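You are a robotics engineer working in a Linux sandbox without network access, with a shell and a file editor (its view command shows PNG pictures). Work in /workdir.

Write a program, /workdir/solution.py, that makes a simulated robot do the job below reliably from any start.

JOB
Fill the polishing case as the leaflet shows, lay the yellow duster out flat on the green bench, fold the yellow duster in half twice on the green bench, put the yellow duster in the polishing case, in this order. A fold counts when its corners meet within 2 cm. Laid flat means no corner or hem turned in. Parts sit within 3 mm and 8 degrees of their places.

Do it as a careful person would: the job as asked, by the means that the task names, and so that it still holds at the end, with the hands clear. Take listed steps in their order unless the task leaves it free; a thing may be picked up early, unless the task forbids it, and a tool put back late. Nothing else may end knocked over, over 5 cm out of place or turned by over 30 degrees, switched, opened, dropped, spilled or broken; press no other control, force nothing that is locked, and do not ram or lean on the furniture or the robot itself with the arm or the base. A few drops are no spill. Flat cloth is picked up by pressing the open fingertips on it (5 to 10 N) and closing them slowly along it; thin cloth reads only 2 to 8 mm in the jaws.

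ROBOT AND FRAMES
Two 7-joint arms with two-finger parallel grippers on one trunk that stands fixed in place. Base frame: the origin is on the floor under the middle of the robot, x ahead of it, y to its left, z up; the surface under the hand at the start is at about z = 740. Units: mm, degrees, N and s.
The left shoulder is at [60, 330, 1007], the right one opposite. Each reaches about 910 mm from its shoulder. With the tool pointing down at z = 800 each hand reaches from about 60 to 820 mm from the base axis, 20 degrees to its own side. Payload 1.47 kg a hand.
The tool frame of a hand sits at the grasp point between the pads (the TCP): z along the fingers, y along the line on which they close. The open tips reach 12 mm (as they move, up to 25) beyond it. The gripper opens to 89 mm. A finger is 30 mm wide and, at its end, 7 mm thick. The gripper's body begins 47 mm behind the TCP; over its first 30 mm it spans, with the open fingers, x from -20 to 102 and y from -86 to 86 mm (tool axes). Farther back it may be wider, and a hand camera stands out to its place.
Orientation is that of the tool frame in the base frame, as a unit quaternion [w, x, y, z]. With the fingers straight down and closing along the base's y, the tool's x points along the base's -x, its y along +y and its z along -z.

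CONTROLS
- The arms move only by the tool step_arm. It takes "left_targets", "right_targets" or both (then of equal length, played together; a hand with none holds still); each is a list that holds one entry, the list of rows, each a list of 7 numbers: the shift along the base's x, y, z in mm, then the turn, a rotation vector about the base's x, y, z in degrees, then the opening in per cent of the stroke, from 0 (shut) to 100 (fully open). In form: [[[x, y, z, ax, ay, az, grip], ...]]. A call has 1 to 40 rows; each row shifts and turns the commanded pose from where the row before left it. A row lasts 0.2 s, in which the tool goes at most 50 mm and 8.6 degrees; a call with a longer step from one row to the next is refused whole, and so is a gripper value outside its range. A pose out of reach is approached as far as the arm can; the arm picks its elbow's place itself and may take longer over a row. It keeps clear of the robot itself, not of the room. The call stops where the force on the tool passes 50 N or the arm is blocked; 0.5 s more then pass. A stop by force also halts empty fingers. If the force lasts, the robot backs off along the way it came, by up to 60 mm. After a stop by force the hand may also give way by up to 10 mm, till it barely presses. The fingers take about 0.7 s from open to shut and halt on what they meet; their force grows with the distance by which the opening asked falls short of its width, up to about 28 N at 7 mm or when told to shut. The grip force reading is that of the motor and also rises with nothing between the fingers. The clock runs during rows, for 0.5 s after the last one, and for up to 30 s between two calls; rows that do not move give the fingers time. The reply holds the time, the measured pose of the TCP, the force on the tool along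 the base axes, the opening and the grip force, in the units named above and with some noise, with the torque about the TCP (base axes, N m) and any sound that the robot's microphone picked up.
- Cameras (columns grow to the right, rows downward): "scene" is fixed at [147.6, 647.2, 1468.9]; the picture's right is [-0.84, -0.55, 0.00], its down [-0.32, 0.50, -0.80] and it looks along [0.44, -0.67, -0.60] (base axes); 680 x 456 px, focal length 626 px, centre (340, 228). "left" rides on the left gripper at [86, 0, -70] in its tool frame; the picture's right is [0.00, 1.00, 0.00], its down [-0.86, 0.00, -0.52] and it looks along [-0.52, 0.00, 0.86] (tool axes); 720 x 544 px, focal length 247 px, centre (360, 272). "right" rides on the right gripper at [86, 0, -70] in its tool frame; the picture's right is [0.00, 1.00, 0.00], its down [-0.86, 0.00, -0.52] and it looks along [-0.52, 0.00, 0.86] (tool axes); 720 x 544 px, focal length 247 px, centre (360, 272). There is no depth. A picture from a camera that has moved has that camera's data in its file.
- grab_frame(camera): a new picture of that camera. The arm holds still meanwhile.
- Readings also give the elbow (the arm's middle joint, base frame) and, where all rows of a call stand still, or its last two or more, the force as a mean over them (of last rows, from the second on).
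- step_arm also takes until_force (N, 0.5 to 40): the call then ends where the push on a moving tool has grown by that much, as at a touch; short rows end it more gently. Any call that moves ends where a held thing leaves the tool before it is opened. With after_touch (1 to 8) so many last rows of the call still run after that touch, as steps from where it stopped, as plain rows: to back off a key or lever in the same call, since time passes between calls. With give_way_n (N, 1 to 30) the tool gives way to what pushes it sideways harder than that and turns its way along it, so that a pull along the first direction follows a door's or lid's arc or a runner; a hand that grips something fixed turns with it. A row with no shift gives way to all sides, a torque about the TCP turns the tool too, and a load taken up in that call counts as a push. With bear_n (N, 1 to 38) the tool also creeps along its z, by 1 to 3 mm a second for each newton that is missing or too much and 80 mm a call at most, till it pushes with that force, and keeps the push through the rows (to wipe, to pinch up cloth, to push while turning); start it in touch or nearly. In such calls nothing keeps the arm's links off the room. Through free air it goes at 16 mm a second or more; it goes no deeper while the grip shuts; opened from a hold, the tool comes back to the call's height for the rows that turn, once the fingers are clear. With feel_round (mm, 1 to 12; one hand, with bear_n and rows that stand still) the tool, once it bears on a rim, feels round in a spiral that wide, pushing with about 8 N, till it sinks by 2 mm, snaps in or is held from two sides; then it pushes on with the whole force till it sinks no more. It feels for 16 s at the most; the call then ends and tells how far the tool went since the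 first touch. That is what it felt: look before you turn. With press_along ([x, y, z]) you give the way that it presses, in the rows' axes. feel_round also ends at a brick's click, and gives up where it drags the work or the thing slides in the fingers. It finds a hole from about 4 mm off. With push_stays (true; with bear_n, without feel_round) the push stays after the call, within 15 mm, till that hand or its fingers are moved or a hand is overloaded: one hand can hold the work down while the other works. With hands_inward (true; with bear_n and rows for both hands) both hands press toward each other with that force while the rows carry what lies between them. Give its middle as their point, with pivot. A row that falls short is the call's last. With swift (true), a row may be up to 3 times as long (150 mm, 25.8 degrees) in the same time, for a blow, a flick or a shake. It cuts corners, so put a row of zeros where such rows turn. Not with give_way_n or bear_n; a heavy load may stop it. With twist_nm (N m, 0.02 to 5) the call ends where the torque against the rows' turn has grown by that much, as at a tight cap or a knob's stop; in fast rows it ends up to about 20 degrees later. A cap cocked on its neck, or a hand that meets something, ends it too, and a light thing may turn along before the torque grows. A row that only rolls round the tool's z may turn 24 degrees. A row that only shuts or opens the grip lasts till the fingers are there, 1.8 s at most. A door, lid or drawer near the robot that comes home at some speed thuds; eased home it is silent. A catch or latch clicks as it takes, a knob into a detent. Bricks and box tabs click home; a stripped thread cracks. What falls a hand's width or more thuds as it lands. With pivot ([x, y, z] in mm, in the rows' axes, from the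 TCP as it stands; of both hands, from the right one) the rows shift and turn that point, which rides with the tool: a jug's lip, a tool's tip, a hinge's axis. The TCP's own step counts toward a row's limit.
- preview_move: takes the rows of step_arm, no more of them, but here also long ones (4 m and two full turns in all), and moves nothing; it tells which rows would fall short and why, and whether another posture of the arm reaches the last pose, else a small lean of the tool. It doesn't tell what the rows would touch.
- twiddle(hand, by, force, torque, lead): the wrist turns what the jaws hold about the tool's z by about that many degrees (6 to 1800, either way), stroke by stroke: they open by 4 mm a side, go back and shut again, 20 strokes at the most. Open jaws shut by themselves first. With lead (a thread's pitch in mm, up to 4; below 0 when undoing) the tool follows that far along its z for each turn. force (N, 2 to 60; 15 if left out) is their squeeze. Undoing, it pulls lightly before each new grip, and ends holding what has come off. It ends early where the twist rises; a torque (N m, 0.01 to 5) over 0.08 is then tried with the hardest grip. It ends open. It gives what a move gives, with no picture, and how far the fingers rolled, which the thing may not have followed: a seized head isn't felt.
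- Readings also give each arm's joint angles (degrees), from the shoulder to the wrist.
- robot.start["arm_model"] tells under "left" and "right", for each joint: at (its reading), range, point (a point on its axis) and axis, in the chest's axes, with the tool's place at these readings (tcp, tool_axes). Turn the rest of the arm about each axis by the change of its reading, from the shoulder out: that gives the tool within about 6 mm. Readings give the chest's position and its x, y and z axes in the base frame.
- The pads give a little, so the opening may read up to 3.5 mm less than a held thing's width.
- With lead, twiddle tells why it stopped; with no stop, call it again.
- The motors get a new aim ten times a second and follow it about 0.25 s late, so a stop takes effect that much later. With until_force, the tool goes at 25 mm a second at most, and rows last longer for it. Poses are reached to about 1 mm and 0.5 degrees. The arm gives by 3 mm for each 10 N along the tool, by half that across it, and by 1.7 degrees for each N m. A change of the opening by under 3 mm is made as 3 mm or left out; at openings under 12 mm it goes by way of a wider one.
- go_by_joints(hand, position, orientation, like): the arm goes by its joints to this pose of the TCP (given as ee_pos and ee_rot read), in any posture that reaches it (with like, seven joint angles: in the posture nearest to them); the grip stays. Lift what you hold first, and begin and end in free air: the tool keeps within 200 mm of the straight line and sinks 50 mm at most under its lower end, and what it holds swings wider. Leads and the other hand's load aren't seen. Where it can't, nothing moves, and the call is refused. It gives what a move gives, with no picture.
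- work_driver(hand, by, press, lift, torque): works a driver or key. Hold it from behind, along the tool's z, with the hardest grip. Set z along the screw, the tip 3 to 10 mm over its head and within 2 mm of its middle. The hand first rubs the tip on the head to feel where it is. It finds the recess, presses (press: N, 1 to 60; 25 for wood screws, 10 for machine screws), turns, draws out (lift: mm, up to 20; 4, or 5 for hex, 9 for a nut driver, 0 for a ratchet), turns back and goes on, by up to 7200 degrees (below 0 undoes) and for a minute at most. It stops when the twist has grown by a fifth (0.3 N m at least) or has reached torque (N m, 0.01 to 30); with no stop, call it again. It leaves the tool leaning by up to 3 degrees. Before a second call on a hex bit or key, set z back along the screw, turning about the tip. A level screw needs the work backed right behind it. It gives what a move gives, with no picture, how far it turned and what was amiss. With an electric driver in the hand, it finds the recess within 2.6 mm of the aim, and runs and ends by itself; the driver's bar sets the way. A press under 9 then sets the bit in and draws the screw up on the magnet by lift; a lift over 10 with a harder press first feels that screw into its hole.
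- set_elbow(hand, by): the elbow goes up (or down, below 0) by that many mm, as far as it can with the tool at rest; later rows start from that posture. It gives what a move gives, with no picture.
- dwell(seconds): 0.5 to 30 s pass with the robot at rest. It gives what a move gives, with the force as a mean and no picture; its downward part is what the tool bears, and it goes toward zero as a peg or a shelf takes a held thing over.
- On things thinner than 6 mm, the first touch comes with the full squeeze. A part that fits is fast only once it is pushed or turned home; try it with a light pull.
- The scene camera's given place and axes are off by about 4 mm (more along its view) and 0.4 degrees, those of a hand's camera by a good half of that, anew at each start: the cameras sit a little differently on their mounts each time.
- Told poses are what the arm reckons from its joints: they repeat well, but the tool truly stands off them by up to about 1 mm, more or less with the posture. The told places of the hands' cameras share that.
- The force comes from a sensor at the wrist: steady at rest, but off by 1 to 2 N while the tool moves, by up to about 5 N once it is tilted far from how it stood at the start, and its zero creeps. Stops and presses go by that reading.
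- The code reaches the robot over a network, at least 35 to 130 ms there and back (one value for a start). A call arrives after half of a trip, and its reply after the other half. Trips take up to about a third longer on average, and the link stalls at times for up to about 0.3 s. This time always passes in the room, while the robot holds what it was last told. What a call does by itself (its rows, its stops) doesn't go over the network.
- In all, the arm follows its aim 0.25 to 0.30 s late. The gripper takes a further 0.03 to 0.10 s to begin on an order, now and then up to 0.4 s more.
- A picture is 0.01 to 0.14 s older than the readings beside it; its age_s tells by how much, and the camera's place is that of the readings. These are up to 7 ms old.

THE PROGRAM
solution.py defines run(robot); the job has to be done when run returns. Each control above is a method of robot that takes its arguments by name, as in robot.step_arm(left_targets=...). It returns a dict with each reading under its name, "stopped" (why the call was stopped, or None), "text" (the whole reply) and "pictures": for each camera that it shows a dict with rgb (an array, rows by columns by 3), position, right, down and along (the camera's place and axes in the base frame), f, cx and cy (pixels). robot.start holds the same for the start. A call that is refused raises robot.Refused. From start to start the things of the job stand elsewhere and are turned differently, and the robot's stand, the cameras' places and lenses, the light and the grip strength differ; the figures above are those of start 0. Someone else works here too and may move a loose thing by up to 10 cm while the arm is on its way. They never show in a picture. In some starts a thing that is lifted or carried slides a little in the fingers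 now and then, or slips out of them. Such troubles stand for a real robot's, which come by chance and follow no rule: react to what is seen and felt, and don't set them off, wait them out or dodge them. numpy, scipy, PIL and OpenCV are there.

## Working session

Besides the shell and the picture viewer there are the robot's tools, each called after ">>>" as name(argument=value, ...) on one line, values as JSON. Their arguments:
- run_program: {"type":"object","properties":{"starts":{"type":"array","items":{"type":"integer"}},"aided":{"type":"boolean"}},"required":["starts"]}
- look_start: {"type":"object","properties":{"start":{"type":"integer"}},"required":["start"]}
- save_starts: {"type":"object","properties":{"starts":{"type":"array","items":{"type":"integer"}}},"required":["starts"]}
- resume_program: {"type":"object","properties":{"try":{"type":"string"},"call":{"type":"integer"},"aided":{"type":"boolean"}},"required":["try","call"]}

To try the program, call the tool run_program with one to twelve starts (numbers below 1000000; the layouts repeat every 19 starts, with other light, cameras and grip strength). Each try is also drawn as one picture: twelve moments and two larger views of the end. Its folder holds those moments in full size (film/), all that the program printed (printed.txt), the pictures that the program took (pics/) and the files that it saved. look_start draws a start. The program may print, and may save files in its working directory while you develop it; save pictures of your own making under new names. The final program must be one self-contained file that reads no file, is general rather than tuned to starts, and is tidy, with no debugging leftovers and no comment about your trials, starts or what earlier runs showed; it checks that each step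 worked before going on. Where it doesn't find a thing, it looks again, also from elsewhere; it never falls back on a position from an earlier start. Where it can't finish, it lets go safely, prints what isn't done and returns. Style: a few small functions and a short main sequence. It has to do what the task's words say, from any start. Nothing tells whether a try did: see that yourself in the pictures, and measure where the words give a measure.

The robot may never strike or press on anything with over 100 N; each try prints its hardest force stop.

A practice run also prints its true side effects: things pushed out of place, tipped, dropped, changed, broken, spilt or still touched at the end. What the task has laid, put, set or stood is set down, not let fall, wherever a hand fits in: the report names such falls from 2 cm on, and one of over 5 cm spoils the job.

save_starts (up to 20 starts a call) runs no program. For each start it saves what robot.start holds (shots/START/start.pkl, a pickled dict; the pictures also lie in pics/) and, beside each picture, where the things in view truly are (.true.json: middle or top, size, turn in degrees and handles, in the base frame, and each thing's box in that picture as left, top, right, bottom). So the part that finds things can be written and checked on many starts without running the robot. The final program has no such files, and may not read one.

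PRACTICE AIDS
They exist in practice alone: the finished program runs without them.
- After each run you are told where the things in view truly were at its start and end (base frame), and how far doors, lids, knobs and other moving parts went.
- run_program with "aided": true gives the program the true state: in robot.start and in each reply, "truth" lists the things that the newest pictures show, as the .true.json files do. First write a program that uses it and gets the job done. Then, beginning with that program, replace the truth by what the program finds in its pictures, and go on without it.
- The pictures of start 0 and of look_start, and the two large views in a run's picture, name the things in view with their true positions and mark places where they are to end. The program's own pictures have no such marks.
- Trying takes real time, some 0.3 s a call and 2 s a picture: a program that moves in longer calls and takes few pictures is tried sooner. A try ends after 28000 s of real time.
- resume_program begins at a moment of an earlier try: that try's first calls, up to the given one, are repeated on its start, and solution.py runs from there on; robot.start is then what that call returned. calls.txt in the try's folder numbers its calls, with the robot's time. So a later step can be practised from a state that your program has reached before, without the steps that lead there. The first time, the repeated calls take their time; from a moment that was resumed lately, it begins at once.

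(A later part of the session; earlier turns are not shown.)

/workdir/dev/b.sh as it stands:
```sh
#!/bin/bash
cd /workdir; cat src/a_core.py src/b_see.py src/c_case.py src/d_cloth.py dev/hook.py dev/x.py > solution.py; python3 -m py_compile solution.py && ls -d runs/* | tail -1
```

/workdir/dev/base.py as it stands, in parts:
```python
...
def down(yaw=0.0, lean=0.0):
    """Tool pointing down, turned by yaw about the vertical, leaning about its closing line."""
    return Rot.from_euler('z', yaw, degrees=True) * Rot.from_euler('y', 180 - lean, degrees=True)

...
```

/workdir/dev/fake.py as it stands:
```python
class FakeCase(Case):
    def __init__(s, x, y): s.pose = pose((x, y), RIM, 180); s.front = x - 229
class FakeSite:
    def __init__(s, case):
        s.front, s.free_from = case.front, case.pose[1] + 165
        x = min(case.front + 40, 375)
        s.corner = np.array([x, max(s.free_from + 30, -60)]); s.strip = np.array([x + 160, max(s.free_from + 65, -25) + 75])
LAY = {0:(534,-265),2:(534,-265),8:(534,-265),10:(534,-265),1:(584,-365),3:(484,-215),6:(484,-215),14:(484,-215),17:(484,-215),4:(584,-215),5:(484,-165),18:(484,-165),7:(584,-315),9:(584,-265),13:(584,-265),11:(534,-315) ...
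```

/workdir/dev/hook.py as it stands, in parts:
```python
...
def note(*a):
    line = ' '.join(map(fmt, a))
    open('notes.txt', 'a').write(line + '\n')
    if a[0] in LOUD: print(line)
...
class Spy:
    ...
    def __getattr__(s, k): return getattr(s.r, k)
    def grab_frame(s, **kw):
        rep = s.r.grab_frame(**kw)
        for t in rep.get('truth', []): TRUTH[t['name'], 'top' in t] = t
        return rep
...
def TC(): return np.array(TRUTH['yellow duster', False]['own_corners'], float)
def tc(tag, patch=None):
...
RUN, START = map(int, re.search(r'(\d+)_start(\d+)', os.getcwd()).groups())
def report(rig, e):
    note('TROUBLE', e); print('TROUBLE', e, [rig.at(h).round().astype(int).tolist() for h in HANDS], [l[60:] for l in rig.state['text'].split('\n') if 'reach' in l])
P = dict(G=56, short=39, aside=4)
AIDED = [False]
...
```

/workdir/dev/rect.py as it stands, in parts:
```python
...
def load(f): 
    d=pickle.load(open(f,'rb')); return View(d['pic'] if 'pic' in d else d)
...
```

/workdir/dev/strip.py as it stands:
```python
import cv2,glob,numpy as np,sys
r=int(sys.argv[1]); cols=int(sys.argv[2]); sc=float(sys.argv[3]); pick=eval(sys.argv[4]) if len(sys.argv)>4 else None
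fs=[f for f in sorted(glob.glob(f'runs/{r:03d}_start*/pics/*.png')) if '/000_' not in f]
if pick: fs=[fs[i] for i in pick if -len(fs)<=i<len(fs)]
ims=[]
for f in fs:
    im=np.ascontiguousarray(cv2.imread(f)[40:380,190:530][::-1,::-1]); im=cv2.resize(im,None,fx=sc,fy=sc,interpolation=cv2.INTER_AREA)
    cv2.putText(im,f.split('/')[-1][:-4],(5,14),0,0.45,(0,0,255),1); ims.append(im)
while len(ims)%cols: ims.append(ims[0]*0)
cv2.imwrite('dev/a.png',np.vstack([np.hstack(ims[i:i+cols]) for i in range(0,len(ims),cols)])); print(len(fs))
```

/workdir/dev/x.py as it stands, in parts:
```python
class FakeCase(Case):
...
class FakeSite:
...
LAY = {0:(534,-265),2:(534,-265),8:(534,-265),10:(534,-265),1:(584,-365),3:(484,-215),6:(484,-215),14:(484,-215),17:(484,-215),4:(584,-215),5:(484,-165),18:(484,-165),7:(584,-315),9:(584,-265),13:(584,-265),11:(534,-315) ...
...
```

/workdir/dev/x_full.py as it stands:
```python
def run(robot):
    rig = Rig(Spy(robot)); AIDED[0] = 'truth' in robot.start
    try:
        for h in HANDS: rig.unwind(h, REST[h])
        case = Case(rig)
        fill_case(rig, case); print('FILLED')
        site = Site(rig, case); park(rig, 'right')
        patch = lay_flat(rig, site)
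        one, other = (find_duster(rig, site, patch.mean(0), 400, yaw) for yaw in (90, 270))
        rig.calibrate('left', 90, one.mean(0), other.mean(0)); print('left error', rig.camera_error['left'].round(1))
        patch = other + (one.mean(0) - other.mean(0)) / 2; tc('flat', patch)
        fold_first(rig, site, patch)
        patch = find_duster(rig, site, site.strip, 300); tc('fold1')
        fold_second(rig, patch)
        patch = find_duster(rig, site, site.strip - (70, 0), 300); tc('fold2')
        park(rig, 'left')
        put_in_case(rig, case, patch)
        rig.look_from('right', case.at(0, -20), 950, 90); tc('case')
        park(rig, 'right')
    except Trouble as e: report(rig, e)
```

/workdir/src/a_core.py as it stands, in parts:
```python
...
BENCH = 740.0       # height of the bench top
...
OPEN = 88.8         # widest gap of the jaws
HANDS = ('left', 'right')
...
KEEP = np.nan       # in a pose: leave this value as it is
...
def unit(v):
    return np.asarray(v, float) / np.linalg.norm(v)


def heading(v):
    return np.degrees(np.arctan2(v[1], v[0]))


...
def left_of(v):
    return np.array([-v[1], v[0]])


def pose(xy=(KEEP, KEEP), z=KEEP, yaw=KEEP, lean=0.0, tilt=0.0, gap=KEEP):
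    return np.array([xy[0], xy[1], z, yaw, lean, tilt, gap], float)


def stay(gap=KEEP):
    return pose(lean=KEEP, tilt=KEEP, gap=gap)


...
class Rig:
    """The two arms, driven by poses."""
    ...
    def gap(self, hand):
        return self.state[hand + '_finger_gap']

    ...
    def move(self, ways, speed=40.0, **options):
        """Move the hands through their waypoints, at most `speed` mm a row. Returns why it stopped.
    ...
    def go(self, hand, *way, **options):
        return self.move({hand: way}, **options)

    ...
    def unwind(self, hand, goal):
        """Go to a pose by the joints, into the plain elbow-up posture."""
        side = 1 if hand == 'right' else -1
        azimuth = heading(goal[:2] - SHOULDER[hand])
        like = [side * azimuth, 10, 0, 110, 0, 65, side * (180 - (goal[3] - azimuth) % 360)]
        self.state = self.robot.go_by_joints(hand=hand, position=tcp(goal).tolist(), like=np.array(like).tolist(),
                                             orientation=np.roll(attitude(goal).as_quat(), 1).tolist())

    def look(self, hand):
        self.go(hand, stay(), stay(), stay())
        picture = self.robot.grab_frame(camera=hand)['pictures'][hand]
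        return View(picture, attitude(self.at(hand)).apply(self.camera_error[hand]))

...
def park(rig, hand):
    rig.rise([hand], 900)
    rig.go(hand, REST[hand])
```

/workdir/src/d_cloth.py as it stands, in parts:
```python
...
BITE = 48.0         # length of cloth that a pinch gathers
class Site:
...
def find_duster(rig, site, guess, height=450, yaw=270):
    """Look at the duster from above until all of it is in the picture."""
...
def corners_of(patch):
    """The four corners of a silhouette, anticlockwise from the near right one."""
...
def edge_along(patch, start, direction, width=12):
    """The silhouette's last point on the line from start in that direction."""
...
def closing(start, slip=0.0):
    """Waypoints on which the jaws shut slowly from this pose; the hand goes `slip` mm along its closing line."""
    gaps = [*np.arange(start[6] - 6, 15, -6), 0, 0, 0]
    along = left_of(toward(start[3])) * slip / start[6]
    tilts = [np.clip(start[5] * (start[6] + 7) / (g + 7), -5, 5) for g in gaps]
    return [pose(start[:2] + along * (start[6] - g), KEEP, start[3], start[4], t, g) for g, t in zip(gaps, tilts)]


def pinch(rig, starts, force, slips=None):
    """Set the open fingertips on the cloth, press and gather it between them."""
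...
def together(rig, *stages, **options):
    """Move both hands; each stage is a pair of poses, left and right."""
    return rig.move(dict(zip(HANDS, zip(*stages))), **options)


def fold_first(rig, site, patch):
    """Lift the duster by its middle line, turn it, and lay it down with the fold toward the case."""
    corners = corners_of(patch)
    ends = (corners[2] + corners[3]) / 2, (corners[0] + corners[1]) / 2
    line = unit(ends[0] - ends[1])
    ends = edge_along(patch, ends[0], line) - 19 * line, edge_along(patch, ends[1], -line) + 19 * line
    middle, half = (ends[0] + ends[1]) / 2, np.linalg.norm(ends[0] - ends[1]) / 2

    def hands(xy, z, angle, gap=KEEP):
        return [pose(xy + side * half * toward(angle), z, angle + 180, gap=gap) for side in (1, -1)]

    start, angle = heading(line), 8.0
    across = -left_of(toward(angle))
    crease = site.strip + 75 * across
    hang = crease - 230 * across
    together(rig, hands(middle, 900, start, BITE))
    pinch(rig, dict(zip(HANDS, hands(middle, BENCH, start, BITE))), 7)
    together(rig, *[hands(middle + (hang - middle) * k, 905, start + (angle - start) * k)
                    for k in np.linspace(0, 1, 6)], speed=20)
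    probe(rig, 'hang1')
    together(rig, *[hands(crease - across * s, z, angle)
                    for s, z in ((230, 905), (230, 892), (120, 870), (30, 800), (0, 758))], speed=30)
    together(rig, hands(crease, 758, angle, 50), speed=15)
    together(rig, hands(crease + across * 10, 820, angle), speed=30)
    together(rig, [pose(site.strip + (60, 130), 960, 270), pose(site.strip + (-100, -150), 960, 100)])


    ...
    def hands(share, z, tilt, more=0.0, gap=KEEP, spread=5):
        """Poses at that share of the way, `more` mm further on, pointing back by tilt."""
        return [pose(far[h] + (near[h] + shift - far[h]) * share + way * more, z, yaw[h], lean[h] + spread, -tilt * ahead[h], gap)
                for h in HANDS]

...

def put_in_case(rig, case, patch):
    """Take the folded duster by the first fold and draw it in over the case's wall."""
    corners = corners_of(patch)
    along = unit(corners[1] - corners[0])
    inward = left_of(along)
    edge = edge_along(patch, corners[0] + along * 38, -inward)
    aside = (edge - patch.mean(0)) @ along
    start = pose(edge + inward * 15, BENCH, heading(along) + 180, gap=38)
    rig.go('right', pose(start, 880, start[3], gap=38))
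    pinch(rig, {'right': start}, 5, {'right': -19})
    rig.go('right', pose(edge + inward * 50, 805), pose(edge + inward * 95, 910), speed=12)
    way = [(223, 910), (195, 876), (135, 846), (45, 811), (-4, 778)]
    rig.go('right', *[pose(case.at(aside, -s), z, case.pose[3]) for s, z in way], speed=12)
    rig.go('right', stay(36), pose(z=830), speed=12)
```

View /workdir/dev/a.png

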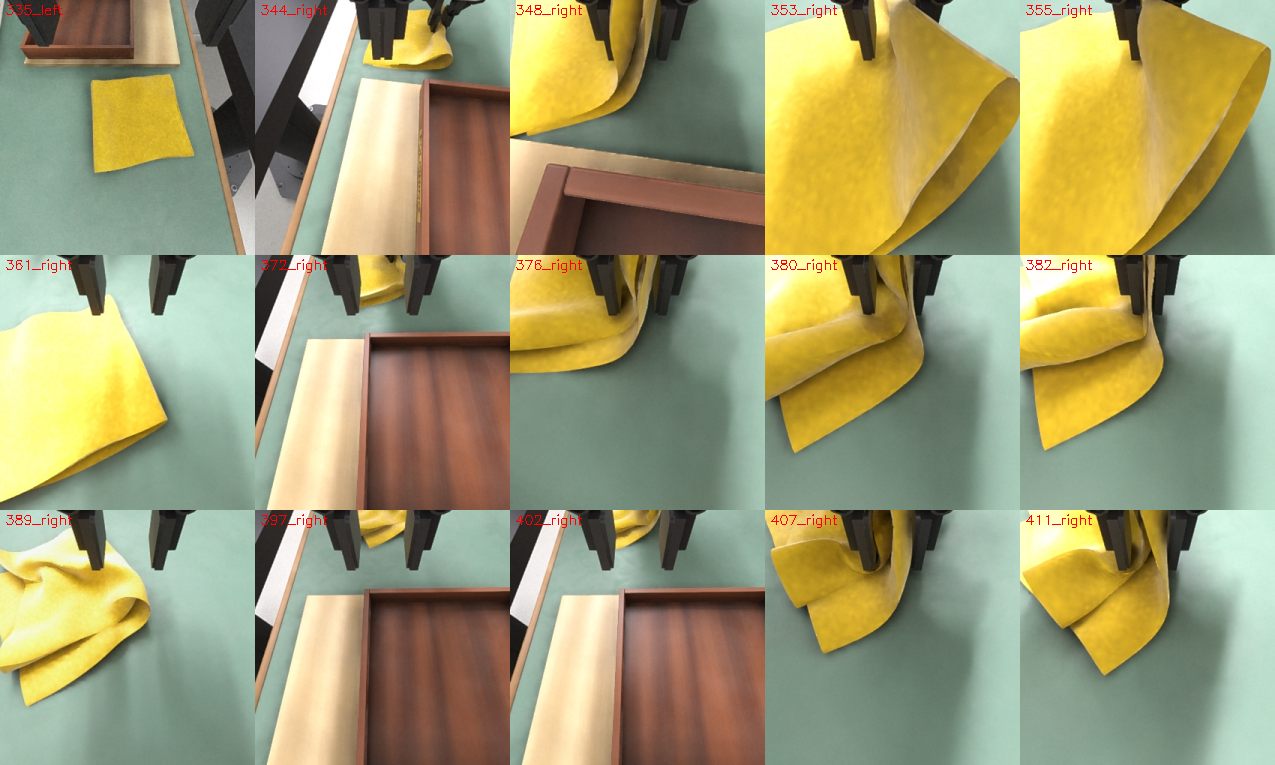

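```bash
cd /workdir; cat dev/fake.py > dev/x.py; cat >> dev/x.py <<'EOF'
LAST = [None]
def delta(rig, tag):
    rig.robot.grab_frame(camera='right'); c = TC(); d = np.vstack([c[[0, 3, 2]] - c[1], c[1]])[:, :2]
    s = '' if LAST[0] is None else '%s %s' % (tag, '|'.join('%d,%d' % tuple(v) for v in (d - LAST[0]).round())); LAST[0] = d
    return s
def cycle(rig, site, patch, GL=38, FL=10, up=24, inn=14, lean=30, laneL=24, lane=84, G=72, deep=74, low=746, follow=8, drag=20, tilt=45):
    c = corners_of(patch)
    across = unit(c[1] - c[2]); way = -left_of(across)
    far = {h: edge_along(patch, c[2] + across * l, -way, 15) for h, l in (('left', laneL), ('right', lane))}
    free = (edge_along(patch, far['right'], way) - far['right']) @ way - deep
    aside = (far['right'] - c.mean(0)) @ across
    delta(rig, '')
    start = pose(far['left'] + way * (GL / 2 - 3), BENCH, heading(across), 0, -4, GL)
    rig.go('left', pose(start, 860, *start[3:]))
    pinch(rig, {'left': start}, FL, {'left': -GL / 2})
    p = rig.at('left'); out = [delta(rig, 'pinch')]
    rig.go('left', pose(p[:2] + way * inn, 743 + up, KEEP, lean), speed=8)
    gl = rig.gap('left'); out.append(delta(rig, 'raise'))
    r = pose(far['right'] + way * (deep - G / 2), low - 3, heading(-across), gap=G)
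    rig.go('right', pose(r[:2] + across * 60, 880, r[3], gap=G), pose(r, 815), r, speed=25)
    gaps = [*np.arange(G - 8, 15, -8), 0, 0, 0]
    p = rig.at('left')
    rig.move({'right': [pose(far['right'] + way * (deep - g / 2), low + 1 - 4 * (g / G) ** 2, gap=g) for g in gaps],
              'left': [pose(p[:2] + way * follow * np.clip(1 - g / 30, 0, 1), lean=KEEP) for g in gaps]})
    gr = rig.gap('right')
    rig.go('left', stay(30), stay())
    rig.go('left', pose(p[:2] - across * 50, 830, KEEP, lean), pose(p[:2] - across * 200, 850, 270, 55, gap=OPEN), speed=25)
    out.append(delta(rig, 'clamp'))
    r = rig.at('right')
    rig.go('right', pose(r[:2] + way * 4, 770, tilt=-tilt / 3), pose(r[:2] + way * 15, 810, tilt=-tilt), pose(r[:2] + way * 15, 875, tilt=-tilt), speed=12)
    rig.look('left'); g2 = rig.gap('right'); hang = (TC() - rig.at('right')[:3]).round().astype(int)
    end = 74 - deep
    def at(x, z, t=0, gap=KEEP): return pose(site.strip + (x - 45, 10 - aside), z - 18, 90, 0, -t, gap=gap)
    reach = free * np.sin(np.radians(tilt)) * 0.7
    rig.go('right', at(-75 - drag + reach, 890, tilt), at(-75 - drag + reach, 758 + free, tilt), at(-50 - drag + reach, 815, tilt), at(end - 8, 785, tilt / 2), at(end, 768, tilt / 3), speed=12)
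    rig.go('right', at(end + 8, 770, tilt / 3, 30), at(end + 15, 790, tilt / 3), at(end + 35, 840), speed=8)
    out.append(delta(rig, 'laid').rsplit('|', 1)[0])
    print('gaps %.1f %.1f %.1f' % (gl, gr, g2), *out, 'hang', hang[1], hang[2])
    rig.go('right', pose(site.strip + (-50, -200), 900, 90))
VAR = [dict(), dict(), dict(tilt=0), dict(tilt=60)]
def run(robot):
    rig = Rig(Spy(robot)); AIDED[0] = 'truth' in robot.start
    case = FakeCase(*LAY[START % 19]); site = FakeSite(case)
    for v in VAR:
      try:
        patch = find_duster(rig, site, site.strip - (70, 0), 300); tc(str(v))
        cycle(rig, site, patch, **v)
      except Trouble as e: report(rig, e); rig.move({h: [stay(40), pose(z=880)] for h in HANDS}, swift=False)
EOF
dev/b.sh
```

```text
runs/103_start37
```

>>> resume_program(try="084_start37", call=291, aided=true)

```text
start 37: the program ran to its end; ended at 571 s after 48 calls; force stops 0; side effects: none; picture: runs/104_start37/film.png
truly, at the start (base frame, mm): white compound bar middle [301.0, -63.0, 783.0], turned -104.0 degrees; red compound bar middle [336.0, -127.0, 783.0], turned 125.0 degrees; blue compound bar middle [324.0, -176.0, 783.0], turned -90.0 degrees; hard buffing wheel middle [276.0, -269.0, 758.0], turned -116.0 degrees; yellow duster middle [627.0, 425.0, 753.0], its own corners [[498.0, 382.0, 741.0], [710.0, 329.0, 741.0], [747.0, 481.0, 741.0], [553.0, 533.0, 741.0]], 40% lying open; green bench top [645.0, -92.0, 740.0], turned -90.0 degrees; polishing case top [484.0, -117.0, 758.0], turned -90.0 degrees; polishing case middle [484.0, -165.0, 779.0], turned -90.0 degrees; polishing board middle [442.0, -165.0, 746.0], turned -90.0 degrees; polishing leaflet middle [790.0, -144.0,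 873.0], turned -76.0 degrees
truly, at the end (base frame, mm): white compound bar middle [410.0, -263.0, 805.0], turned -90.0 degrees; red compound bar middle [449.0, -263.0, 805.0], turned 90.0 degrees; blue compound bar middle [489.0, -263.0, 805.0], turned -91.0 degrees; hard buffing wheel middle [547.0, -262.0, 784.0], turned -111.0 degrees; yellow duster middle [357.0, 169.0, 775.0], its own corners [[344.0, 198.0, 741.0], [370.0, 184.0, 741.0], [310.0, 186.0, 741.0], [331.0, 181.0, 740.0]], 16% lying open; green bench top [645.0, -92.0, 740.0], turned -90.0 degrees; polishing case top [484.0, -117.0, 758.0], turned -90.0 degrees; polishing board middle [442.0, -165.0, 746.0], turned -90.0 degrees; polishing case middle [485.0, -165.0, 779.0], turned -90.0 degrees
{} spread 11 T1,T2,B2 - B1 [[-7, 9, 0], [-7, 7, 4], [-3, 5, 4]]
gaps 3.6 6.8 2.4 pinch -1,0|0,1|5,6|-6,-4 raise -1,-1|0,-2|1,1|-12,-8 clamp 0,-1|1,-6|5,-6|-11,-1 laid 14,3|-22,6|-41,0 hang [   6   63 -111] [-18  58 -91]
{} spread 37 T1,T2,B2 - B1 [[5, 10, 1], [-28, 6, 1], [-32, 6, 1]]
TROUBLE the right hand did not get there: out of reach [[436, 394, 850, 270, 55, 0, 89], [346, 147, 832, 90, 0, -45, 0]] ["ow 8 (row 8: the arm would meet the robot's body; short by 7.0 mm and 0.0 degrees)"]
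TROUBLE the left hand did not get there: out of reach [[403, 211, 924, 270, 1, 0, 89], [346, 144, 880, 90, 2, -1, 40]] ['w 6 (row 6: the arm would meet the other arm; short by 18.0 mm and 0.0 degrees)']
TROUBLE the left hand did not get there: out of reach [[403, 210, 924, 270, 1, 0, 89], [346, 144, 880, 90, 2, -1, 40]] ['w 1 (row 1: the arm would meet the other arm; short by 32.0 mm and 0.0 degrees)']
```

```bash
cd /workdir; python3 dev/strip.py 104 4 0.75 "[7*k+i for k in range(4) for i in (0,4,5)][:12]"
```

```text
6
```

View /workdir/dev/a.png

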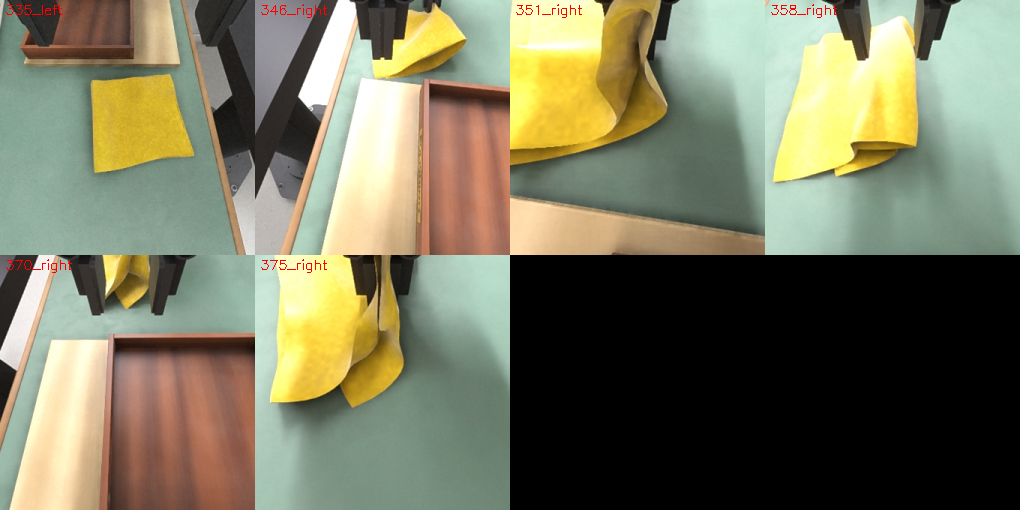

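```bash
cd /workdir; sed -i 's/tilt=-tilt/tilt=tilt/g; s/90, 0, -t, gap/90, 0, t, gap/' dev/x.py; sed -i 's/^      except Trouble as e: report(rig, e); rig.move.*/      except Trouble as e: report(rig, e); return/' dev/x.py; dev/b.sh
```

```text
runs/104_start37
```

>>> resume_program(try="084_start37", call=291, aided=true)

```text
start 37: the program ran to its end; ended at 557 s after 40 calls; force stops 0; side effects: lk duster is still touched; picture: runs/105_start37/film.png
truly, at the start (base frame, mm): white compound bar middle [301.0, -63.0, 783.0], turned -104.0 degrees; red compound bar middle [336.0, -127.0, 783.0], turned 125.0 degrees; blue compound bar middle [324.0, -176.0, 783.0], turned -90.0 degrees; hard buffing wheel middle [276.0, -269.0, 758.0], turned -116.0 degrees; yellow duster middle [627.0, 425.0, 753.0], its own corners [[498.0, 382.0, 741.0], [710.0, 329.0, 741.0], [747.0, 481.0, 741.0], [553.0, 533.0, 741.0]], 40% lying open; green bench top [645.0, -92.0, 740.0], turned -90.0 degrees; polishing case top [484.0, -117.0, 758.0], turned -90.0 degrees; polishing case middle [484.0, -165.0, 779.0], turned -90.0 degrees; polishing board middle [442.0, -165.0, 746.0], turned -90.0 degrees; polishing leaflet middle [790.0, -144.0, 873.0], turned -76.0 degrees
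truly, at the end (base frame, mm): white compound bar middle [410.0, -263.0, 805.0], turned -90.0 degrees; red compound bar middle [449.0, -263.0, 805.0], turned 90.0 degrees; blue compound bar middle [489.0, -263.0, 805.0], turned -91.0 degrees; hard buffing wheel middle [547.0, -262.0, 784.0], turned -111.0 degrees; yellow duster middle [359.0, 146.0, 796.0], its own corners [[293.0, 212.0, 741.0], [339.0, 183.0, 741.0], [328.0, 196.0, 754.0], [294.0, 171.0, 742.0]], 18% lying open; green bench top [645.0, -92.0, 740.0], turned -90.0 degrees; polishing case top [484.0, -117.0, 758.0], turned -90.0 degrees; polishing board middle [442.0, -165.0, 746.0], turned -90.0 degrees; polishing case middle [485.0, -165.0, 779.0], turned -90.0 degrees; red tape gun middle [644.0, 679.0, 769.0], turned 10.0 degrees
{} spread 11 T1,T2,B2 - B1 [[-7, 9, 0], [-7, 7, 4], [-3, 5, 4]]
gaps 5.2 3.2 2.8 pinch 0,1|-1,2|-1,2|-3,1 raise -1,-2|1,-2|6,3|-16,-11 clamp 0,-1|3,-7|8,-6|-10,-6 laid -14,22|-38,7|-35,12 hang [ -16   27 -123] [-31  39 -91]
{} spread 48 T1,T2,B2 - B1 [[-22, 29, 0], [-42, 7, 23], [-25, 16, 19]]
TROUBLE the right hand did not get there: out of reach [[377, 403, 850, 270, 55, 0, 89], [380, 140, 839, 99, 0, 43, 0]] ['ow 12 (row 12: the arm is stretched; short by 11.0 mm and 0.0 degrees)']
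```

```bash
cd /workdir; sed -i "s#^if pick:#if len(sys.argv)>5: fs=[f for f in fs if sys.argv[5] in f]\nif pick:#" dev/strip.py; python3 dev/strip.py 105 4 0.9 None left
```

```text
4
```

View /workdir/dev/a.png

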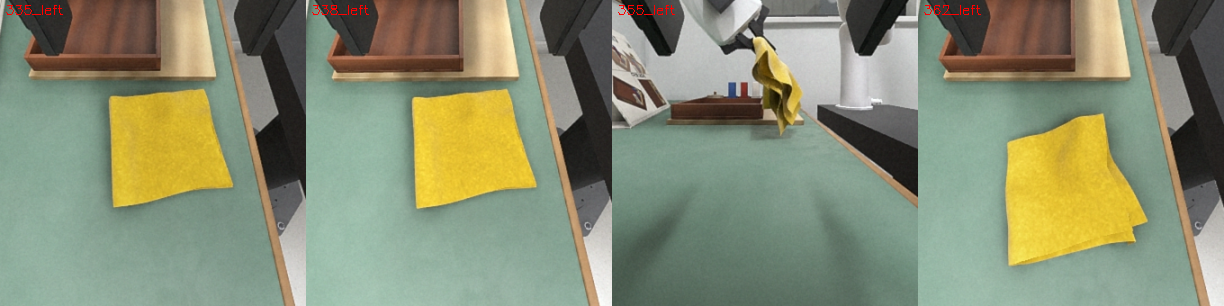

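```bash
cd /workdir; python3 - <<'EOF'
s=open('src/d_cloth.py').read()
s=s[:s.index('def put_in_case')]
s+='''def take_packet(rig, patch):
    """The left hand raises the last fold, and the right hand takes all layers there by their faces."""
    corners = corners_of(patch)
    across = unit(corners[1] - corners[2])
    way = -left_of(across)
    end, middle = (edge_along(patch, corners[2] + across * lane, -way, 15) for lane in (22, P['lane']))
    delta(rig, '')
    GL, G = P['GL'], 76
    start = pose(end + way * (GL / 2 - 3), BENCH, heading(across), 0, -4, GL)
    rig.go('left', pose(start, 860, *start[3:]))
    pinch(rig, {'left': start}, P['FL'], {'left': -GL / 2})
    held = rig.at('left')[:2]
    rig.go('left', pose(held + way * P['inn'], 743 + P['up'], lean=28), speed=8)
    delta(rig, 'raise')
    grip = pose(middle + way * (P['deep'] - G / 2), BENCH + 3, heading(-across), 0, 2, G)
    rig.go('right', pose(grip[:2] + across * 60, 880, *grip[3:]), pose(grip, 815, *grip[3:]), grip, speed=25)
    rig.move({'right': [stay()] * 3}, bear_n=P['FR'], push_stays=True)
    rig.go('left', pose(held + way * P['follow'], lean=KEEP), speed=8)
    rig.go('right', *closing(grip, G / 2), bear_n=P['FR'])
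    rig.go('left', stay(30), stay())
    rig.go('left', pose(held - across * 50, 830, lean=28), pose(held - across * 200, 900, 270, gap=OPEN), speed=25)
    delta(rig, 'clamp')
    held = rig.at('right')[:2]
    rig.go('right', pose(held + way * 10, 780), pose(held + way * 50, 850), pose(z=905), speed=12)
    return (middle - corners.mean(0)) @ across


def put_in_case(rig, case, aside):
    """Trail the hanging duster in over the case's near wall and lay it down."""
    def at(x, z, gap=KEEP):
        return pose(case.at(x, aside - 48), z, case.pose[3] - 90, gap=gap)

    end = 72 - P['deep']
    rig.go('right', at(-135, 905), at(-135, 870), at(-90, 840), at(end - 30, 805), at(end - 6, 782), at(end, 768), speed=12)
    delta(rig, 'laid')
    rig.go('right', at(end + 8, 768, 30), at(end + 15, 790), at(end + 35, 840), speed=8)
    delta(rig, 'let')
'''
s=s.replace("""    together(rig, hands(middle, 900, start, BITE))
""","""    for hand, over in zip(HANDS, hands(middle, 900, start, BITE)):
        rig.unwind(hand, pose(over, 940, over[3]))
    together(rig, hands(middle, 900, start, BITE))
""")
open('src/d_cloth.py','w').write(s)
h=open('dev/hook.py').read()
h=h.replace("P = dict(G=56, short=39, aside=4)","P = dict(G=56, short=39, aside=4, GL=36, FL=10, up=30, inn=6, deep=72, follow=22, lane=85, FR=5)")
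h+='''LAST = [None]
def delta(rig, tag):
    if not AIDED[0]: return
    rig.robot.grab_frame(camera='right'); c = TC(); d = np.vstack([c[[0, 3, 2]] - c[1], c[1]])[:, :2]
    if tag: print(tag, '%.1f %.1f' % (rig.gap('left'), rig.gap('right')), '|'.join('%d,%d' % tuple(v) for v in (d - LAST[0]).round()), end='; ')
    LAST[0] = d
def joints(rig, tag):
    note('joints', tag, *[np.array(rig.state[h + '_joint angles']).round() for h in HANDS])
'''
open('dev/hook.py','w').write(h)
EOF
python3 - <<'EOF'
import pickle
s=pickle.load(open('/workdir/shots/0/start.pkl','rb'))
for h in ('left','right'):
    print(h,[(j['at'],j['range'],j['axis']) for j in s['arm_model'][h]['joints']] if 'joints' in s['arm_model'][h] else s['arm_model'][h])
EOF
tail -3 runs/084_start19/printed.txt; tail -2 runs/084_start23/printed.txt; tail -2 runs/084_start35/printed.txt; grep -n "grab_frame" runs/084_start19/calls.txt | tail -4; tail -1 runs/084_start19/calls.txt
```

```text
left {'at': [32.89, -10.09, 6.17, 106.48, 1.09, 83.5, -141.2], 'range': [[-175.0, 175.0], [-116.0, 118.0], [-175.0, 175.0], [-3.0, 181.0], [-175.0, 175.0], [-95.0, 178.0], [-175.0, 175.0]], 'point': [[60.0, 330.0, 0.0], [60.0, 330.0, 0.0], [16.9, 357.9, 288.5], [57.0, 325.2, 297.6], [327.9, 105.2, 336.2], [327.9, 105.2, 336.2], [387.2, 57.4, 239.3]], 'axis': [[0.0, 0.0, -1.0], [0.543, 0.8397, 0.0], [0.1471, -0.0951, -0.9845], [0.6287, 0.7774, 0.0188], [-0.774, 0.6232, 0.1122], [0.6272, 0.7789, -0.0001], [-0.0007, 0.0008, 1.0]], 'slides': [False, False, False, False, False, False, False], 'tcp': [387.3, 57.3, 89.5], 'tool_axes': [[-1.0, 0.0008, -0.0007], [0.0008, 1.0, -0.0008], [0.0007, -0.0008, -1.0]]}
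right {'at': [-72.92, -32.56, 52.86, 114.92, 25.32, 86.5, 153.41], 'range': [[-175.0, 175.0], [-116.0, 118.0], [-175.0, 175.0], [-3.0, 181.0], [-175.0, 175.0], [-95.0, 178.0], [-175.0, 175.0]], 'point': [[60.0, -330.0, 0.0], [60.0, -330.0, 0.0], [13.7, -179.3, 246.9], [61.5, -192.5, 264.0], [386.1, -317.2, 313.2], [386.1, -317.2, 313.2], [454.1, -351.3, 216.2]], 'axis': [[0.0, 0.0, 1.0], [0.9559, 0.2938, 0.0], [-0.1581, 0.5145, 0.8428], [0.3798, 0.8196, -0.429], [0.8932, -0.4455, -0.0603], [0.4462, 0.8949, -0.0023], [-0.0004, -0.0024, -1.0]], 'slides': [False, False, False, False, False, False, False], 'tcp': [454.0, -351.7, 66.4], 'tool_axes': [[-1.0, -0.0015, 0.0004], [-0.0015, 1.0, -0.0024], [-0.0004, -0.0024, -1.0]]}
left error [-3.8  0.7  0. ]
flat seen-true [[0, 0], [-1, 0], [-2, 0], [0, -1]] area 0.99
TROUBLE the left hand did not get there: out of reach [[603, 238, 902, 204, 0, 0, 0], [365, 126, 901, 205, 0, 0, 0]] ['ow 21 (row 21: joint 1 at its end (1 is at the shoulder); short by 3.0 mm and 1.0 degrees)']
flat seen-true [[1, -1], [1, 0], [3, 0], [2, 1]] area 1.00
TROUBLE the left hand did not get there: out of reach [[626, 286, 901, 215, 0, 0, 0], [417, 116, 901, 219, 0, -1, 0]] ['ow 19 (row 19: joint 1 at its end (1 is at the shoulder); short by 18.0 mm and 5.0 degrees)']
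lift2 4.4 11.6 B2, T2 - tips [[-1, 17, -2], [-2, 22, 3]]
TROUBLE the left hand did not get there: out of reach [[272, 49, 816, 278, 5, 27, 0], [289, -58, 808, 98, 14, -30, 0]] ['ow 2 (row 2: joint 1 at its end (1 is at the shoulder); short by 7.0 mm and 3.0 degrees)']
189:189 295.0 s grab_frame
198:198 309.7 s grab_frame
201:201 316.9 s grab_frame
204:204 324.0 s grab_frame
209 345.7 s step_arm
```

```bash
cd /workdir; python3 - <<'EOF'
h=open('dev/hook.py').read()
h=h.replace("""    def grab_frame(s, **kw):""","""    n = 0
    def step_arm(s, **kw):
        rep = s.r.step_arm(**kw)
        import inspect as I
        names = [f.function for f in I.stack(0)[2:7] if f.function not in ('move', 'go', 'play', 'together', 'press', 'rise')]
        open('joints.txt', 'a').write('%.0f %s %s\\n' % (rep['time_s'], names[0], ' | '.join('%s %s' % (np.round(rep[h + '_ee_pos']).astype(int).tolist(), np.round(rep[h + '_joint angles']).astype(int).tolist()) for h in HANDS).replace(',', '')))
        return rep
    def grab_frame(s, **kw):""")
open('dev/hook.py','w').write(h)
x=open('dev/x_full.py').read()
x=x.replace("""        park(rig, 'left')
        put_in_case(rig, case, patch)
""","""        aside = take_packet(rig, patch)
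        put_in_case(rig, case, aside)
""")
open('dev/x_full.py','w').write(x); open('dev/x.py','w').write(x)
EOF
dev/b.sh
```

```text
runs/105_start37
```

>>> run_program(starts=[19,23,35,20], aided=true)

```text
start 19: the program ran to its end; ended at 503 s after 292 calls; force stops 0; side effects: none; picture: runs/106_start19/film.png
truly, at the start (base frame, mm): white compound bar middle [391.0, -273.0, 783.0], turned 133.0 degrees; red compound bar middle [359.0, -195.0, 783.0], turned 77.0 degrees; blue compound bar middle [365.0, -415.0, 783.0], turned 171.0 degrees; hard buffing wheel middle [329.0, -339.0, 758.0], turned -69.0 degrees; yellow duster middle [709.0, 323.0, 753.0], its own corners [[586.0, 264.0, 741.0], [803.0, 238.0, 741.0], [821.0, 393.0, 741.0], [621.0, 420.0, 741.0]], 40% lying open; green bench top [695.0, -192.0, 740.0], turned -90.0 degrees; polishing case top [534.0, -217.0, 758.0], turned -90.0 degrees; polishing case middle [534.0, -265.0, 779.0], turned -90.0 degrees; polishing board middle [492.0, -265.0, 746.0], turned -90.0 degrees
truly, at the end (base frame, mm): white compound bar middle [458.0, -363.0, 805.0], turned 90.0 degrees; red compound bar middle [498.0, -363.0, 805.0], turned 90.0 degrees; blue compound bar middle [538.0, -363.0, 805.0], turned -90.0 degrees; hard buffing wheel middle [595.0, -363.0, 784.0], turned -41.0 degrees; yellow duster middle [520.0, -205.0, 762.0], its own corners [[447.0, -130.0, 759.0], [448.0, -143.0, 759.0], [460.0, -134.0, 762.0], [448.0, -136.0, 762.0]], 26% lying open; green bench top [695.0, -192.0, 740.0], turned -90.0 degrees; polishing case top [534.0, -217.0, 758.0], turned -90.0 degrees; polishing case middle [534.0, -265.0, 779.0], turned -90.0 degrees; polishing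 board middle [492.0, -265.0, 746.0], turned -90.0 degrees
felt [1.3, 0.8, 3.0]
FILLED
left error [-3.8  0.7  0. ]
flat seen-true [[1, 0], [0, 3], [-2, 0], [0, 0]] area 0.99
hang1 2.4 2.4 B-T z near 5 far 0
fold1 bottom-top near (2, -11) far (4, -2) len 301
lift2 6.4 3.2 B2, T2 - tips [[0, 19, -2], [0, 23, 3]]
let2 spread 25 T1,T2,B2 - B1 [[-4, 12, 0], [1, 9, 15], [6, 2, 21]]
fold2 spread 17 T1,T2,B2 - B1 [[-4, 12, 0], [-2, 9, 11], [1, 3, 13]]
raise 3.2 0.0 -1,1|-2,1|11,15|-11,4; clamp 88.8 4.4 -2,2|-3,2|-5,0|0,-6; laid 88.8 2.8 6,-2|7,-5|6,-10|118,-214; let 88.8 29.6 0,0|0,0|-1,1|0,1; case spread 15 T1,T2,B2 - B1 [[-1, 13, 0], [0, 7, 3], [12, 9, 3]]

start 23: the program ran to its end; ended at 418 s after 247 calls; force stops 0; side effects: none; picture: runs/106_start23/film.png
truly, at the start (base frame, mm): white compound bar middle [398.0, -209.0, 783.0], turned -22.0 degrees; red compound bar middle [407.0, -101.0, 783.0], turned 65.0 degrees; blue compound bar middle [426.0, -266.0, 783.0], turned -4.0 degrees; hard buffing wheel middle [404.0, -334.0, 762.0], turned -163.0 degrees; yellow duster middle [706.0, 368.0, 753.0], its own corners [[589.0, 299.0, 741.0], [807.0, 291.0, 741.0], [812.0, 448.0, 741.0], [611.0, 458.0, 741.0]], 39% lying open; green bench top [745.0, -142.0, 740.0], turned -90.0 degrees; polishing case top [584.0, -167.0, 758.0], turned -90.0 degrees; polishing board middle [542.0, -215.0, 746.0], turned -90.0 degrees; polishing case middle [584.0, -215.0, 779.0], turned -90.0 degrees
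truly, at the end (base frame, mm): white compound bar middle [508.0, -313.0, 805.0], turned -90.0 degrees; red compound bar middle [548.0, -313.0, 805.0], turned 90.0 degrees; blue compound bar middle [588.0, -313.0, 805.0], turned -90.0 degrees; hard buffing wheel middle [645.0, -313.0, 784.0], turned -168.0 degrees; yellow duster middle [571.0, -160.0, 762.0], its own corners [[494.0, -88.0, 759.0], [506.0, -92.0, 759.0], [494.0, -101.0, 762.0], [495.0, -98.0, 762.0]], 27% lying open; green bench top [745.0, -142.0, 740.0], turned -90.0 degrees; polishing case top [584.0, -167.0, 758.0], turned -90.0 degrees; polishing case middle [584.0, -215.0, 779.0], turned -90.0 degrees; polishing board middle [542.0, -215.0, 746.0], turned -90.0 degrees
FILLED
left error [-1.7 -3.3  0. ]
flat seen-true [[0, 0], [1, 0], [2, 0], [1, 1]] area 1.00
hang1 2.4 2.4 B-T z near 3 far -1
fold1 bottom-top near (5, -11) far (5, -4) len 302
lift2 4.3 12.0 B2, T2 - tips [[-2, 20, -2], [-1, 23, 4]]
let2 spread 13 T1,T2,B2 - B1 [[-9, 10, 0], [-13, 0, 3], [-9, -3, 3]]
fold2 spread 13 T1,T2,B2 - B1 [[-9, 10, 0], [-13, 0, 3], [-9, -3, 3]]
raise 4.8 0.0 0,-1|2,1|0,1|-8,-8; clamp 88.8 3.1 -1,0|-5,-2|-9,-2|10,0; laid 88.8 3.1 -2,-5|5,-5|0,-7|126,-196; let 88.8 30.4 0,0|0,0|6,2|0,0; case spread 15 T1,T2,B2 - B1 [[-12, 4, 0], [-11, -6, 3], [-12, -9, 3]]

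start 35: the program ran to its end; ended at 64 s after 48 calls; force stops 0; side effects: none; picture: runs/106_start35/film.png
truly, at the start (base frame, mm): white compound bar middle [254.0, -163.0, 783.0], turned -33.0 degrees; red compound bar middle [274.0, -208.0, 783.0], turned -90.0 degrees; blue compound bar middle [259.0, -423.0, 783.0], turned -118.0 degrees; hard buffing wheel middle [269.0, -290.0, 762.0], turned 18.0 degrees; yellow duster middle [614.0, 292.0, 753.0], its own corners [[521.0, 193.0, 741.0], [732.0, 245.0, 741.0], [694.0, 398.0, 741.0], [498.0, 352.0, 741.0]], 40% lying open; green bench top [595.0, -192.0, 740.0], turned -90.0 degrees; polishing case top [434.0, -218.0, 758.0], turned -90.0 degrees; polishing case middle [434.0, -265.0, 779.0], turned -90.0 degrees; polishing leaflet middle [685.0, -280.0, 873.0], turned -97.0 degrees; polishing board middle [392.0, -265.0, 746.0], turned -90.0 degrees
truly, at the end (base frame, mm): white compound bar middle [254.0, -163.0, 783.0], turned -33.0 degrees; red compound bar middle [274.0, -208.0, 783.0], turned -90.0 degrees; blue compound bar middle [259.0, -423.0, 783.0], turned -118.0 degrees; hard buffing wheel middle [269.0, -290.0, 762.0], turned 18.0 degrees; yellow duster middle [614.0, 292.0, 753.0], its own corners [[521.0, 193.0, 741.0], [732.0, 245.0, 741.0], [694.0, 398.0, 741.0], [498.0, 352.0, 741.0]], 40% lying open; green bench top [595.0, -192.0, 740.0], turned -90.0 degrees; polishing case top [434.0, -218.0, 758.0], turned -90.0 degrees; polishing board middle [392.0, -265.0, 746.0], turned -90.0 degrees; polishing case middle [434.0, -265.0, 779.0], turned -90.0 degrees; red tape gun middle [594.0, 579.0, 769.0], turned 10.0 degrees
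TROUBLE the right hand did not get there: out of reach [[420, 400, 1000, 270, 0, 0, 89], [152, -229, 880, 90, 0, 0, 89]] ["ow 2 (row 2: the arm would meet the robot's body; short by 21.0 mm and 0.0 degrees)"]

start 20: the program ran to its end; ended at 578 s after 353 calls; force stops 0; side effects: none; picture: runs/106_start20/film.png
truly, at the start (base frame, mm): white compound bar middle [390.0, -189.0, 771.0], turned -172.0 degrees; red compound bar middle [431.0, -245.0, 783.0], turned -28.0 degrees; blue compound bar middle [379.0, -531.0, 771.0], turned -52.0 degrees; hard buffing wheel middle [423.0, -460.0, 762.0], turned -90.0 degrees; yellow duster middle [714.0, 233.0, 753.0], its own corners [[601.0, 157.0, 741.0], [819.0, 162.0, 741.0], [814.0, 319.0, 741.0], [613.0, 317.0, 741.0]], 40% lying open; green bench top [745.0, -292.0, 740.0], turned -90.0 degrees; polishing case top [584.0, -317.0, 758.0], turned -90.0 degrees; polishing board middle [542.0, -365.0, 746.0], turned -90.0 degrees; polishing case middle [584.0, -365.0, 779.0], turned -90.0 degrees
truly, at the end (base frame, mm): white compound bar middle [508.0, -462.0, 805.0], turned 90.0 degrees; red compound bar middle [547.0, -462.0, 805.0], turned -90.0 degrees; blue compound bar middle [587.0, -462.0, 805.0], turned -90.0 degrees; hard buffing wheel middle [645.0, -462.0, 784.0], turned -77.0 degrees; yellow duster middle [546.0, -317.0, 765.0], its own corners [[487.0, -250.0, 809.0], [487.0, -259.0, 793.0], [492.0, -253.0, 773.0], [488.0, -293.0, 808.0]], 25% lying open; green bench top [745.0, -292.0, 740.0], turned -90.0 degrees; polishing case top [584.0, -317.0, 758.0], turned -90.0 degrees; polishing board middle [542.0, -365.0, 746.0], turned -90.0 degrees; polishing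 case middle [584.0, -365.0, 779.0], turned -90.0 degrees; red tape gun middle [744.0, 479.0, 769.0], turned 10.0 degrees
truly, parts that move: brown carton right bottom flap turns from 90 (shut) to 0 (open) degrees: -0 at the start, -0 to -0 on the way, -0 at the end
TROUBLE the part has slipped [[420, 400, 1000, 270, 0, 0, 89], [389, -188, 880, 278, 0, 0, 0]] []
TROUBLE the right hand did not get there: stopped in row 15 (right hand): the held thing left the tool; the commanded pose is now the measured one [[420, 400, 1000, 270, 0, 0, 89], [489, -653, 869, 180, 0, 0, 0]] []
FILLED
left error [-1.2 -2.1  0. ]
flat seen-true [[0, 1], [-1, 0], [2, -1], [2, 1]] area 0.99
hang1 2.3 2.3 B-T z near 1 far -4
fold1 bottom-top near (8, -11) far (10, -2) len 300
lift2 12.5 3.6 B2, T2 - tips [[4, 25, -7], [3, 27, 15]]
let2 spread 34 T1,T2,B2 - B1 [[-12, 7, 0], [-5, -7, 15], [15, -4, 18]]
fold2 spread 20 T1,T2,B2 - B1 [[-12, 7, 0], [-9, -8, 2], [-1, -8, 7]]
raise 2.0 0.0 -1,-1|1,-2|18,23|-20,-10; clamp 88.8 6.3 -1,1|-2,0|7,-2|0,2; laid 88.8 2.6 13,1|12,-24|-20,-6|141,-312; let 88.8 29.7 1,1|-1,0|1,-1|0,0; case spread 53 T1,T2,B2 - B1 [[0, 9, 16], [1, -34, 15], [5, 6, -20]]
```

```bash
cd /workdir; python3 dev/strip.py 106 5 0.8 >/dev/null; cat > dev/strip.py <<'EOF'
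import cv2,glob,numpy as np,sys
# strip.py dir cols scale first last
d=sys.argv[1]; cols=int(sys.argv[2]); sc=float(sys.argv[3]); pick=eval(sys.argv[4])
ims=[]
for dd in d.split(','):
  fs=[f for f in sorted(glob.glob(f'runs/{dd}*/pics/*.png')) if '/000_' not in f]
  for i in pick:
    f=fs[i]; im=np.ascontiguousarray(cv2.imread(f)[20:380,180:540][::-1,::-1]); im=cv2.resize(im,None,fx=sc,fy=sc,interpolation=cv2.INTER_AREA)
    cv2.putText(im,f.split('/')[-1][:-4],(5,14),0,0.45,(0,0,255),1); ims.append(im)
while len(ims)%cols: ims.append(ims[0]*0)
cv2.imwrite('dev/a.png',np.vstack([np.hstack(ims[i:i+cols]) for i in range(0,len(ims),cols)]))
EOF
python3 dev/strip.py 106_start20,106_start19 6 0.65 "[-9,-8,-7,-4,-3,-1]"; grep -E "fold_|take_p|put_in" runs/106_start20/joints.txt | cut -c1-140; grep -E "survey|inspect|case|calib" runs/106_start35/notes.txt
```

```text
470 fold_first [530 230 924] [12 5 0 118 0 57 101] | [524 -37 924] [32 17 0 102 0 60 -56]
488 fold_first [643 222 925] [9 26 2 89 -2 65 20] | [379 184 924] [56 28 3 87 -1 65 50]
491 fold_first [677 -6 783] [26 61 4 54 -4 65 38] | [414 -43 782] [44 16 -5 132 3 33 29]
492 fold_first [677 -5 781] [26 62 4 52 -4 66 38] | [413 -43 782] [44 16 -5 132 2 33 30]
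493 fold_first [678 -16 844] [28 61 4 45 -4 75 39] | [415 -53 844] [44 7 -6 131 1 42 30]
496 fold_first [595 181 984] [26 16 -12 94 4 70 103] | [436 -100 983] [39 -6 -7 121 -1 65 112]
502 fold_second [642 123 884] [26 35 -9 83 7 65 114] | [679 -62 885] [26 45 -9 67 18 68 94]
510 fold_second [603 79 805] [29 34 -6 98 11 47 115] | [630 -30 803] [27 43 -5 84 23 53 90]
516 fold_second [391 40 788] [127 41 -62 153 31 -7 141] | [418 -70 787] [-6 33 51 158 31 -51 75]
518 fold_second [389 41 785] [128 42 -62 153 32 -6 142] | [419 -70 784] [-5 33 50 158 32 -51 75]
520 fold_second [350 34 826] [151 44 -79 156 35 6 142] | [379 -76 826] [-12 15 64 167 36 -42 85]
522 fold_second [436 47 854] [102 19 -68 128 30 45 113] | [464 -61 853] [-98 -16 125 126 40 46 81]
524 fold_second [435 47 854] [102 18 -68 128 30 45 113] | [409 -162 924] [-99 21 128 137 -20 58 122]
530 fold_second [346 35 883] [149 17 -105 136 21 51 128] | [409 -161 925] [-99 21 128 137 -20 58 122]
535 take_packet [503 70 883] [83 29 -62 109 31 63 108] | [409 -161 925] [-99 21 128 137 -20 58 122]
541 take_packet [474 76 788] [67 21 -41 132 74 37 66] | [409 -161 925] [-99 21 128 137 -20 58 122]
544 take_packet [474 76 788] [67 21 -41 132 74 37 66] | [494 3 768] [-105 -41 137 106 38 50 93]
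545 take_packet [474 76 788] [67 21 -41 132 74 37 66] | [493 4 762] [-105 -42 137 106 38 49 93]
546 take_packet [462 73 788] [68 20 -41 134 74 35 66] | [493 4 758] [-105 -42 138 106 39 49 92]
550 take_packet [462 72 788] [68 20 -41 134 74 35 66] | [460 -3 767] [-101 -38 136 111 38 51 93]
551 take_packet [462 72 789] [68 19 -41 134 75 35 65] | [460 -3 767] [-101 -38 136 111 38 51 93]
554 take_packet [450 261 923] [58 -16 -46 136 -14 56 111] | [459 -3 767] [-101 -38 136 111 38 51 93]
558 take_packet [450 261 923] [58 -16 -46 136 -14 56 111] | [407 -12 926] [-70 -8 110 120 9 58 115]
567 put_in_case [450 261 923] [58 -16 -46 136 -14 56 111] | [554 -322 829] [-61 36 68 120 -43 54 121]
568 put_in_case [450 261 923] [58 -16 -46 136 -14 56 111] | [584 -321 794] [-52 42 59 113 -47 52 122]
571 put_in_case [450 261 923] [58 -16 -46 136 -14 56 111] | [617 -322 861] [-50 42 63 102 -42 64 118]
case 0.64 [437.0, -264.0, 784.0, 180.0, 0.0, 0.0]
calibrated [432.6, -264.6, 782.0, 180.1, 0.0, 0.0] [436.1, -265.1, 782.0, 180.0, 0.0, 0.0] [0.3, -1.8, 2.0]
survey blue 0.76 [255.0, -432.9, 836.0, 160.0, 0.0, 0.0]
inspect blue 0.91 11.18 22 30 62
inspect blue 0.92 1.41 22 30 62
survey red 0.64 [265.0, -266.9, 836.0, 180.0, 0.0, 0.0]
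inspect red 0.64 50.99 22 30 62
inspect red 0.94 9.06 22 30 62
inspect red 0.93 1.00 22 30 62
survey white 0.39 [251.0, -282.9, 770.0, 90.0, 0.0, 0.0]
inspect white 0.43 63.57 62 22 30
inspect white 0.62 62.10 22 30 62
```

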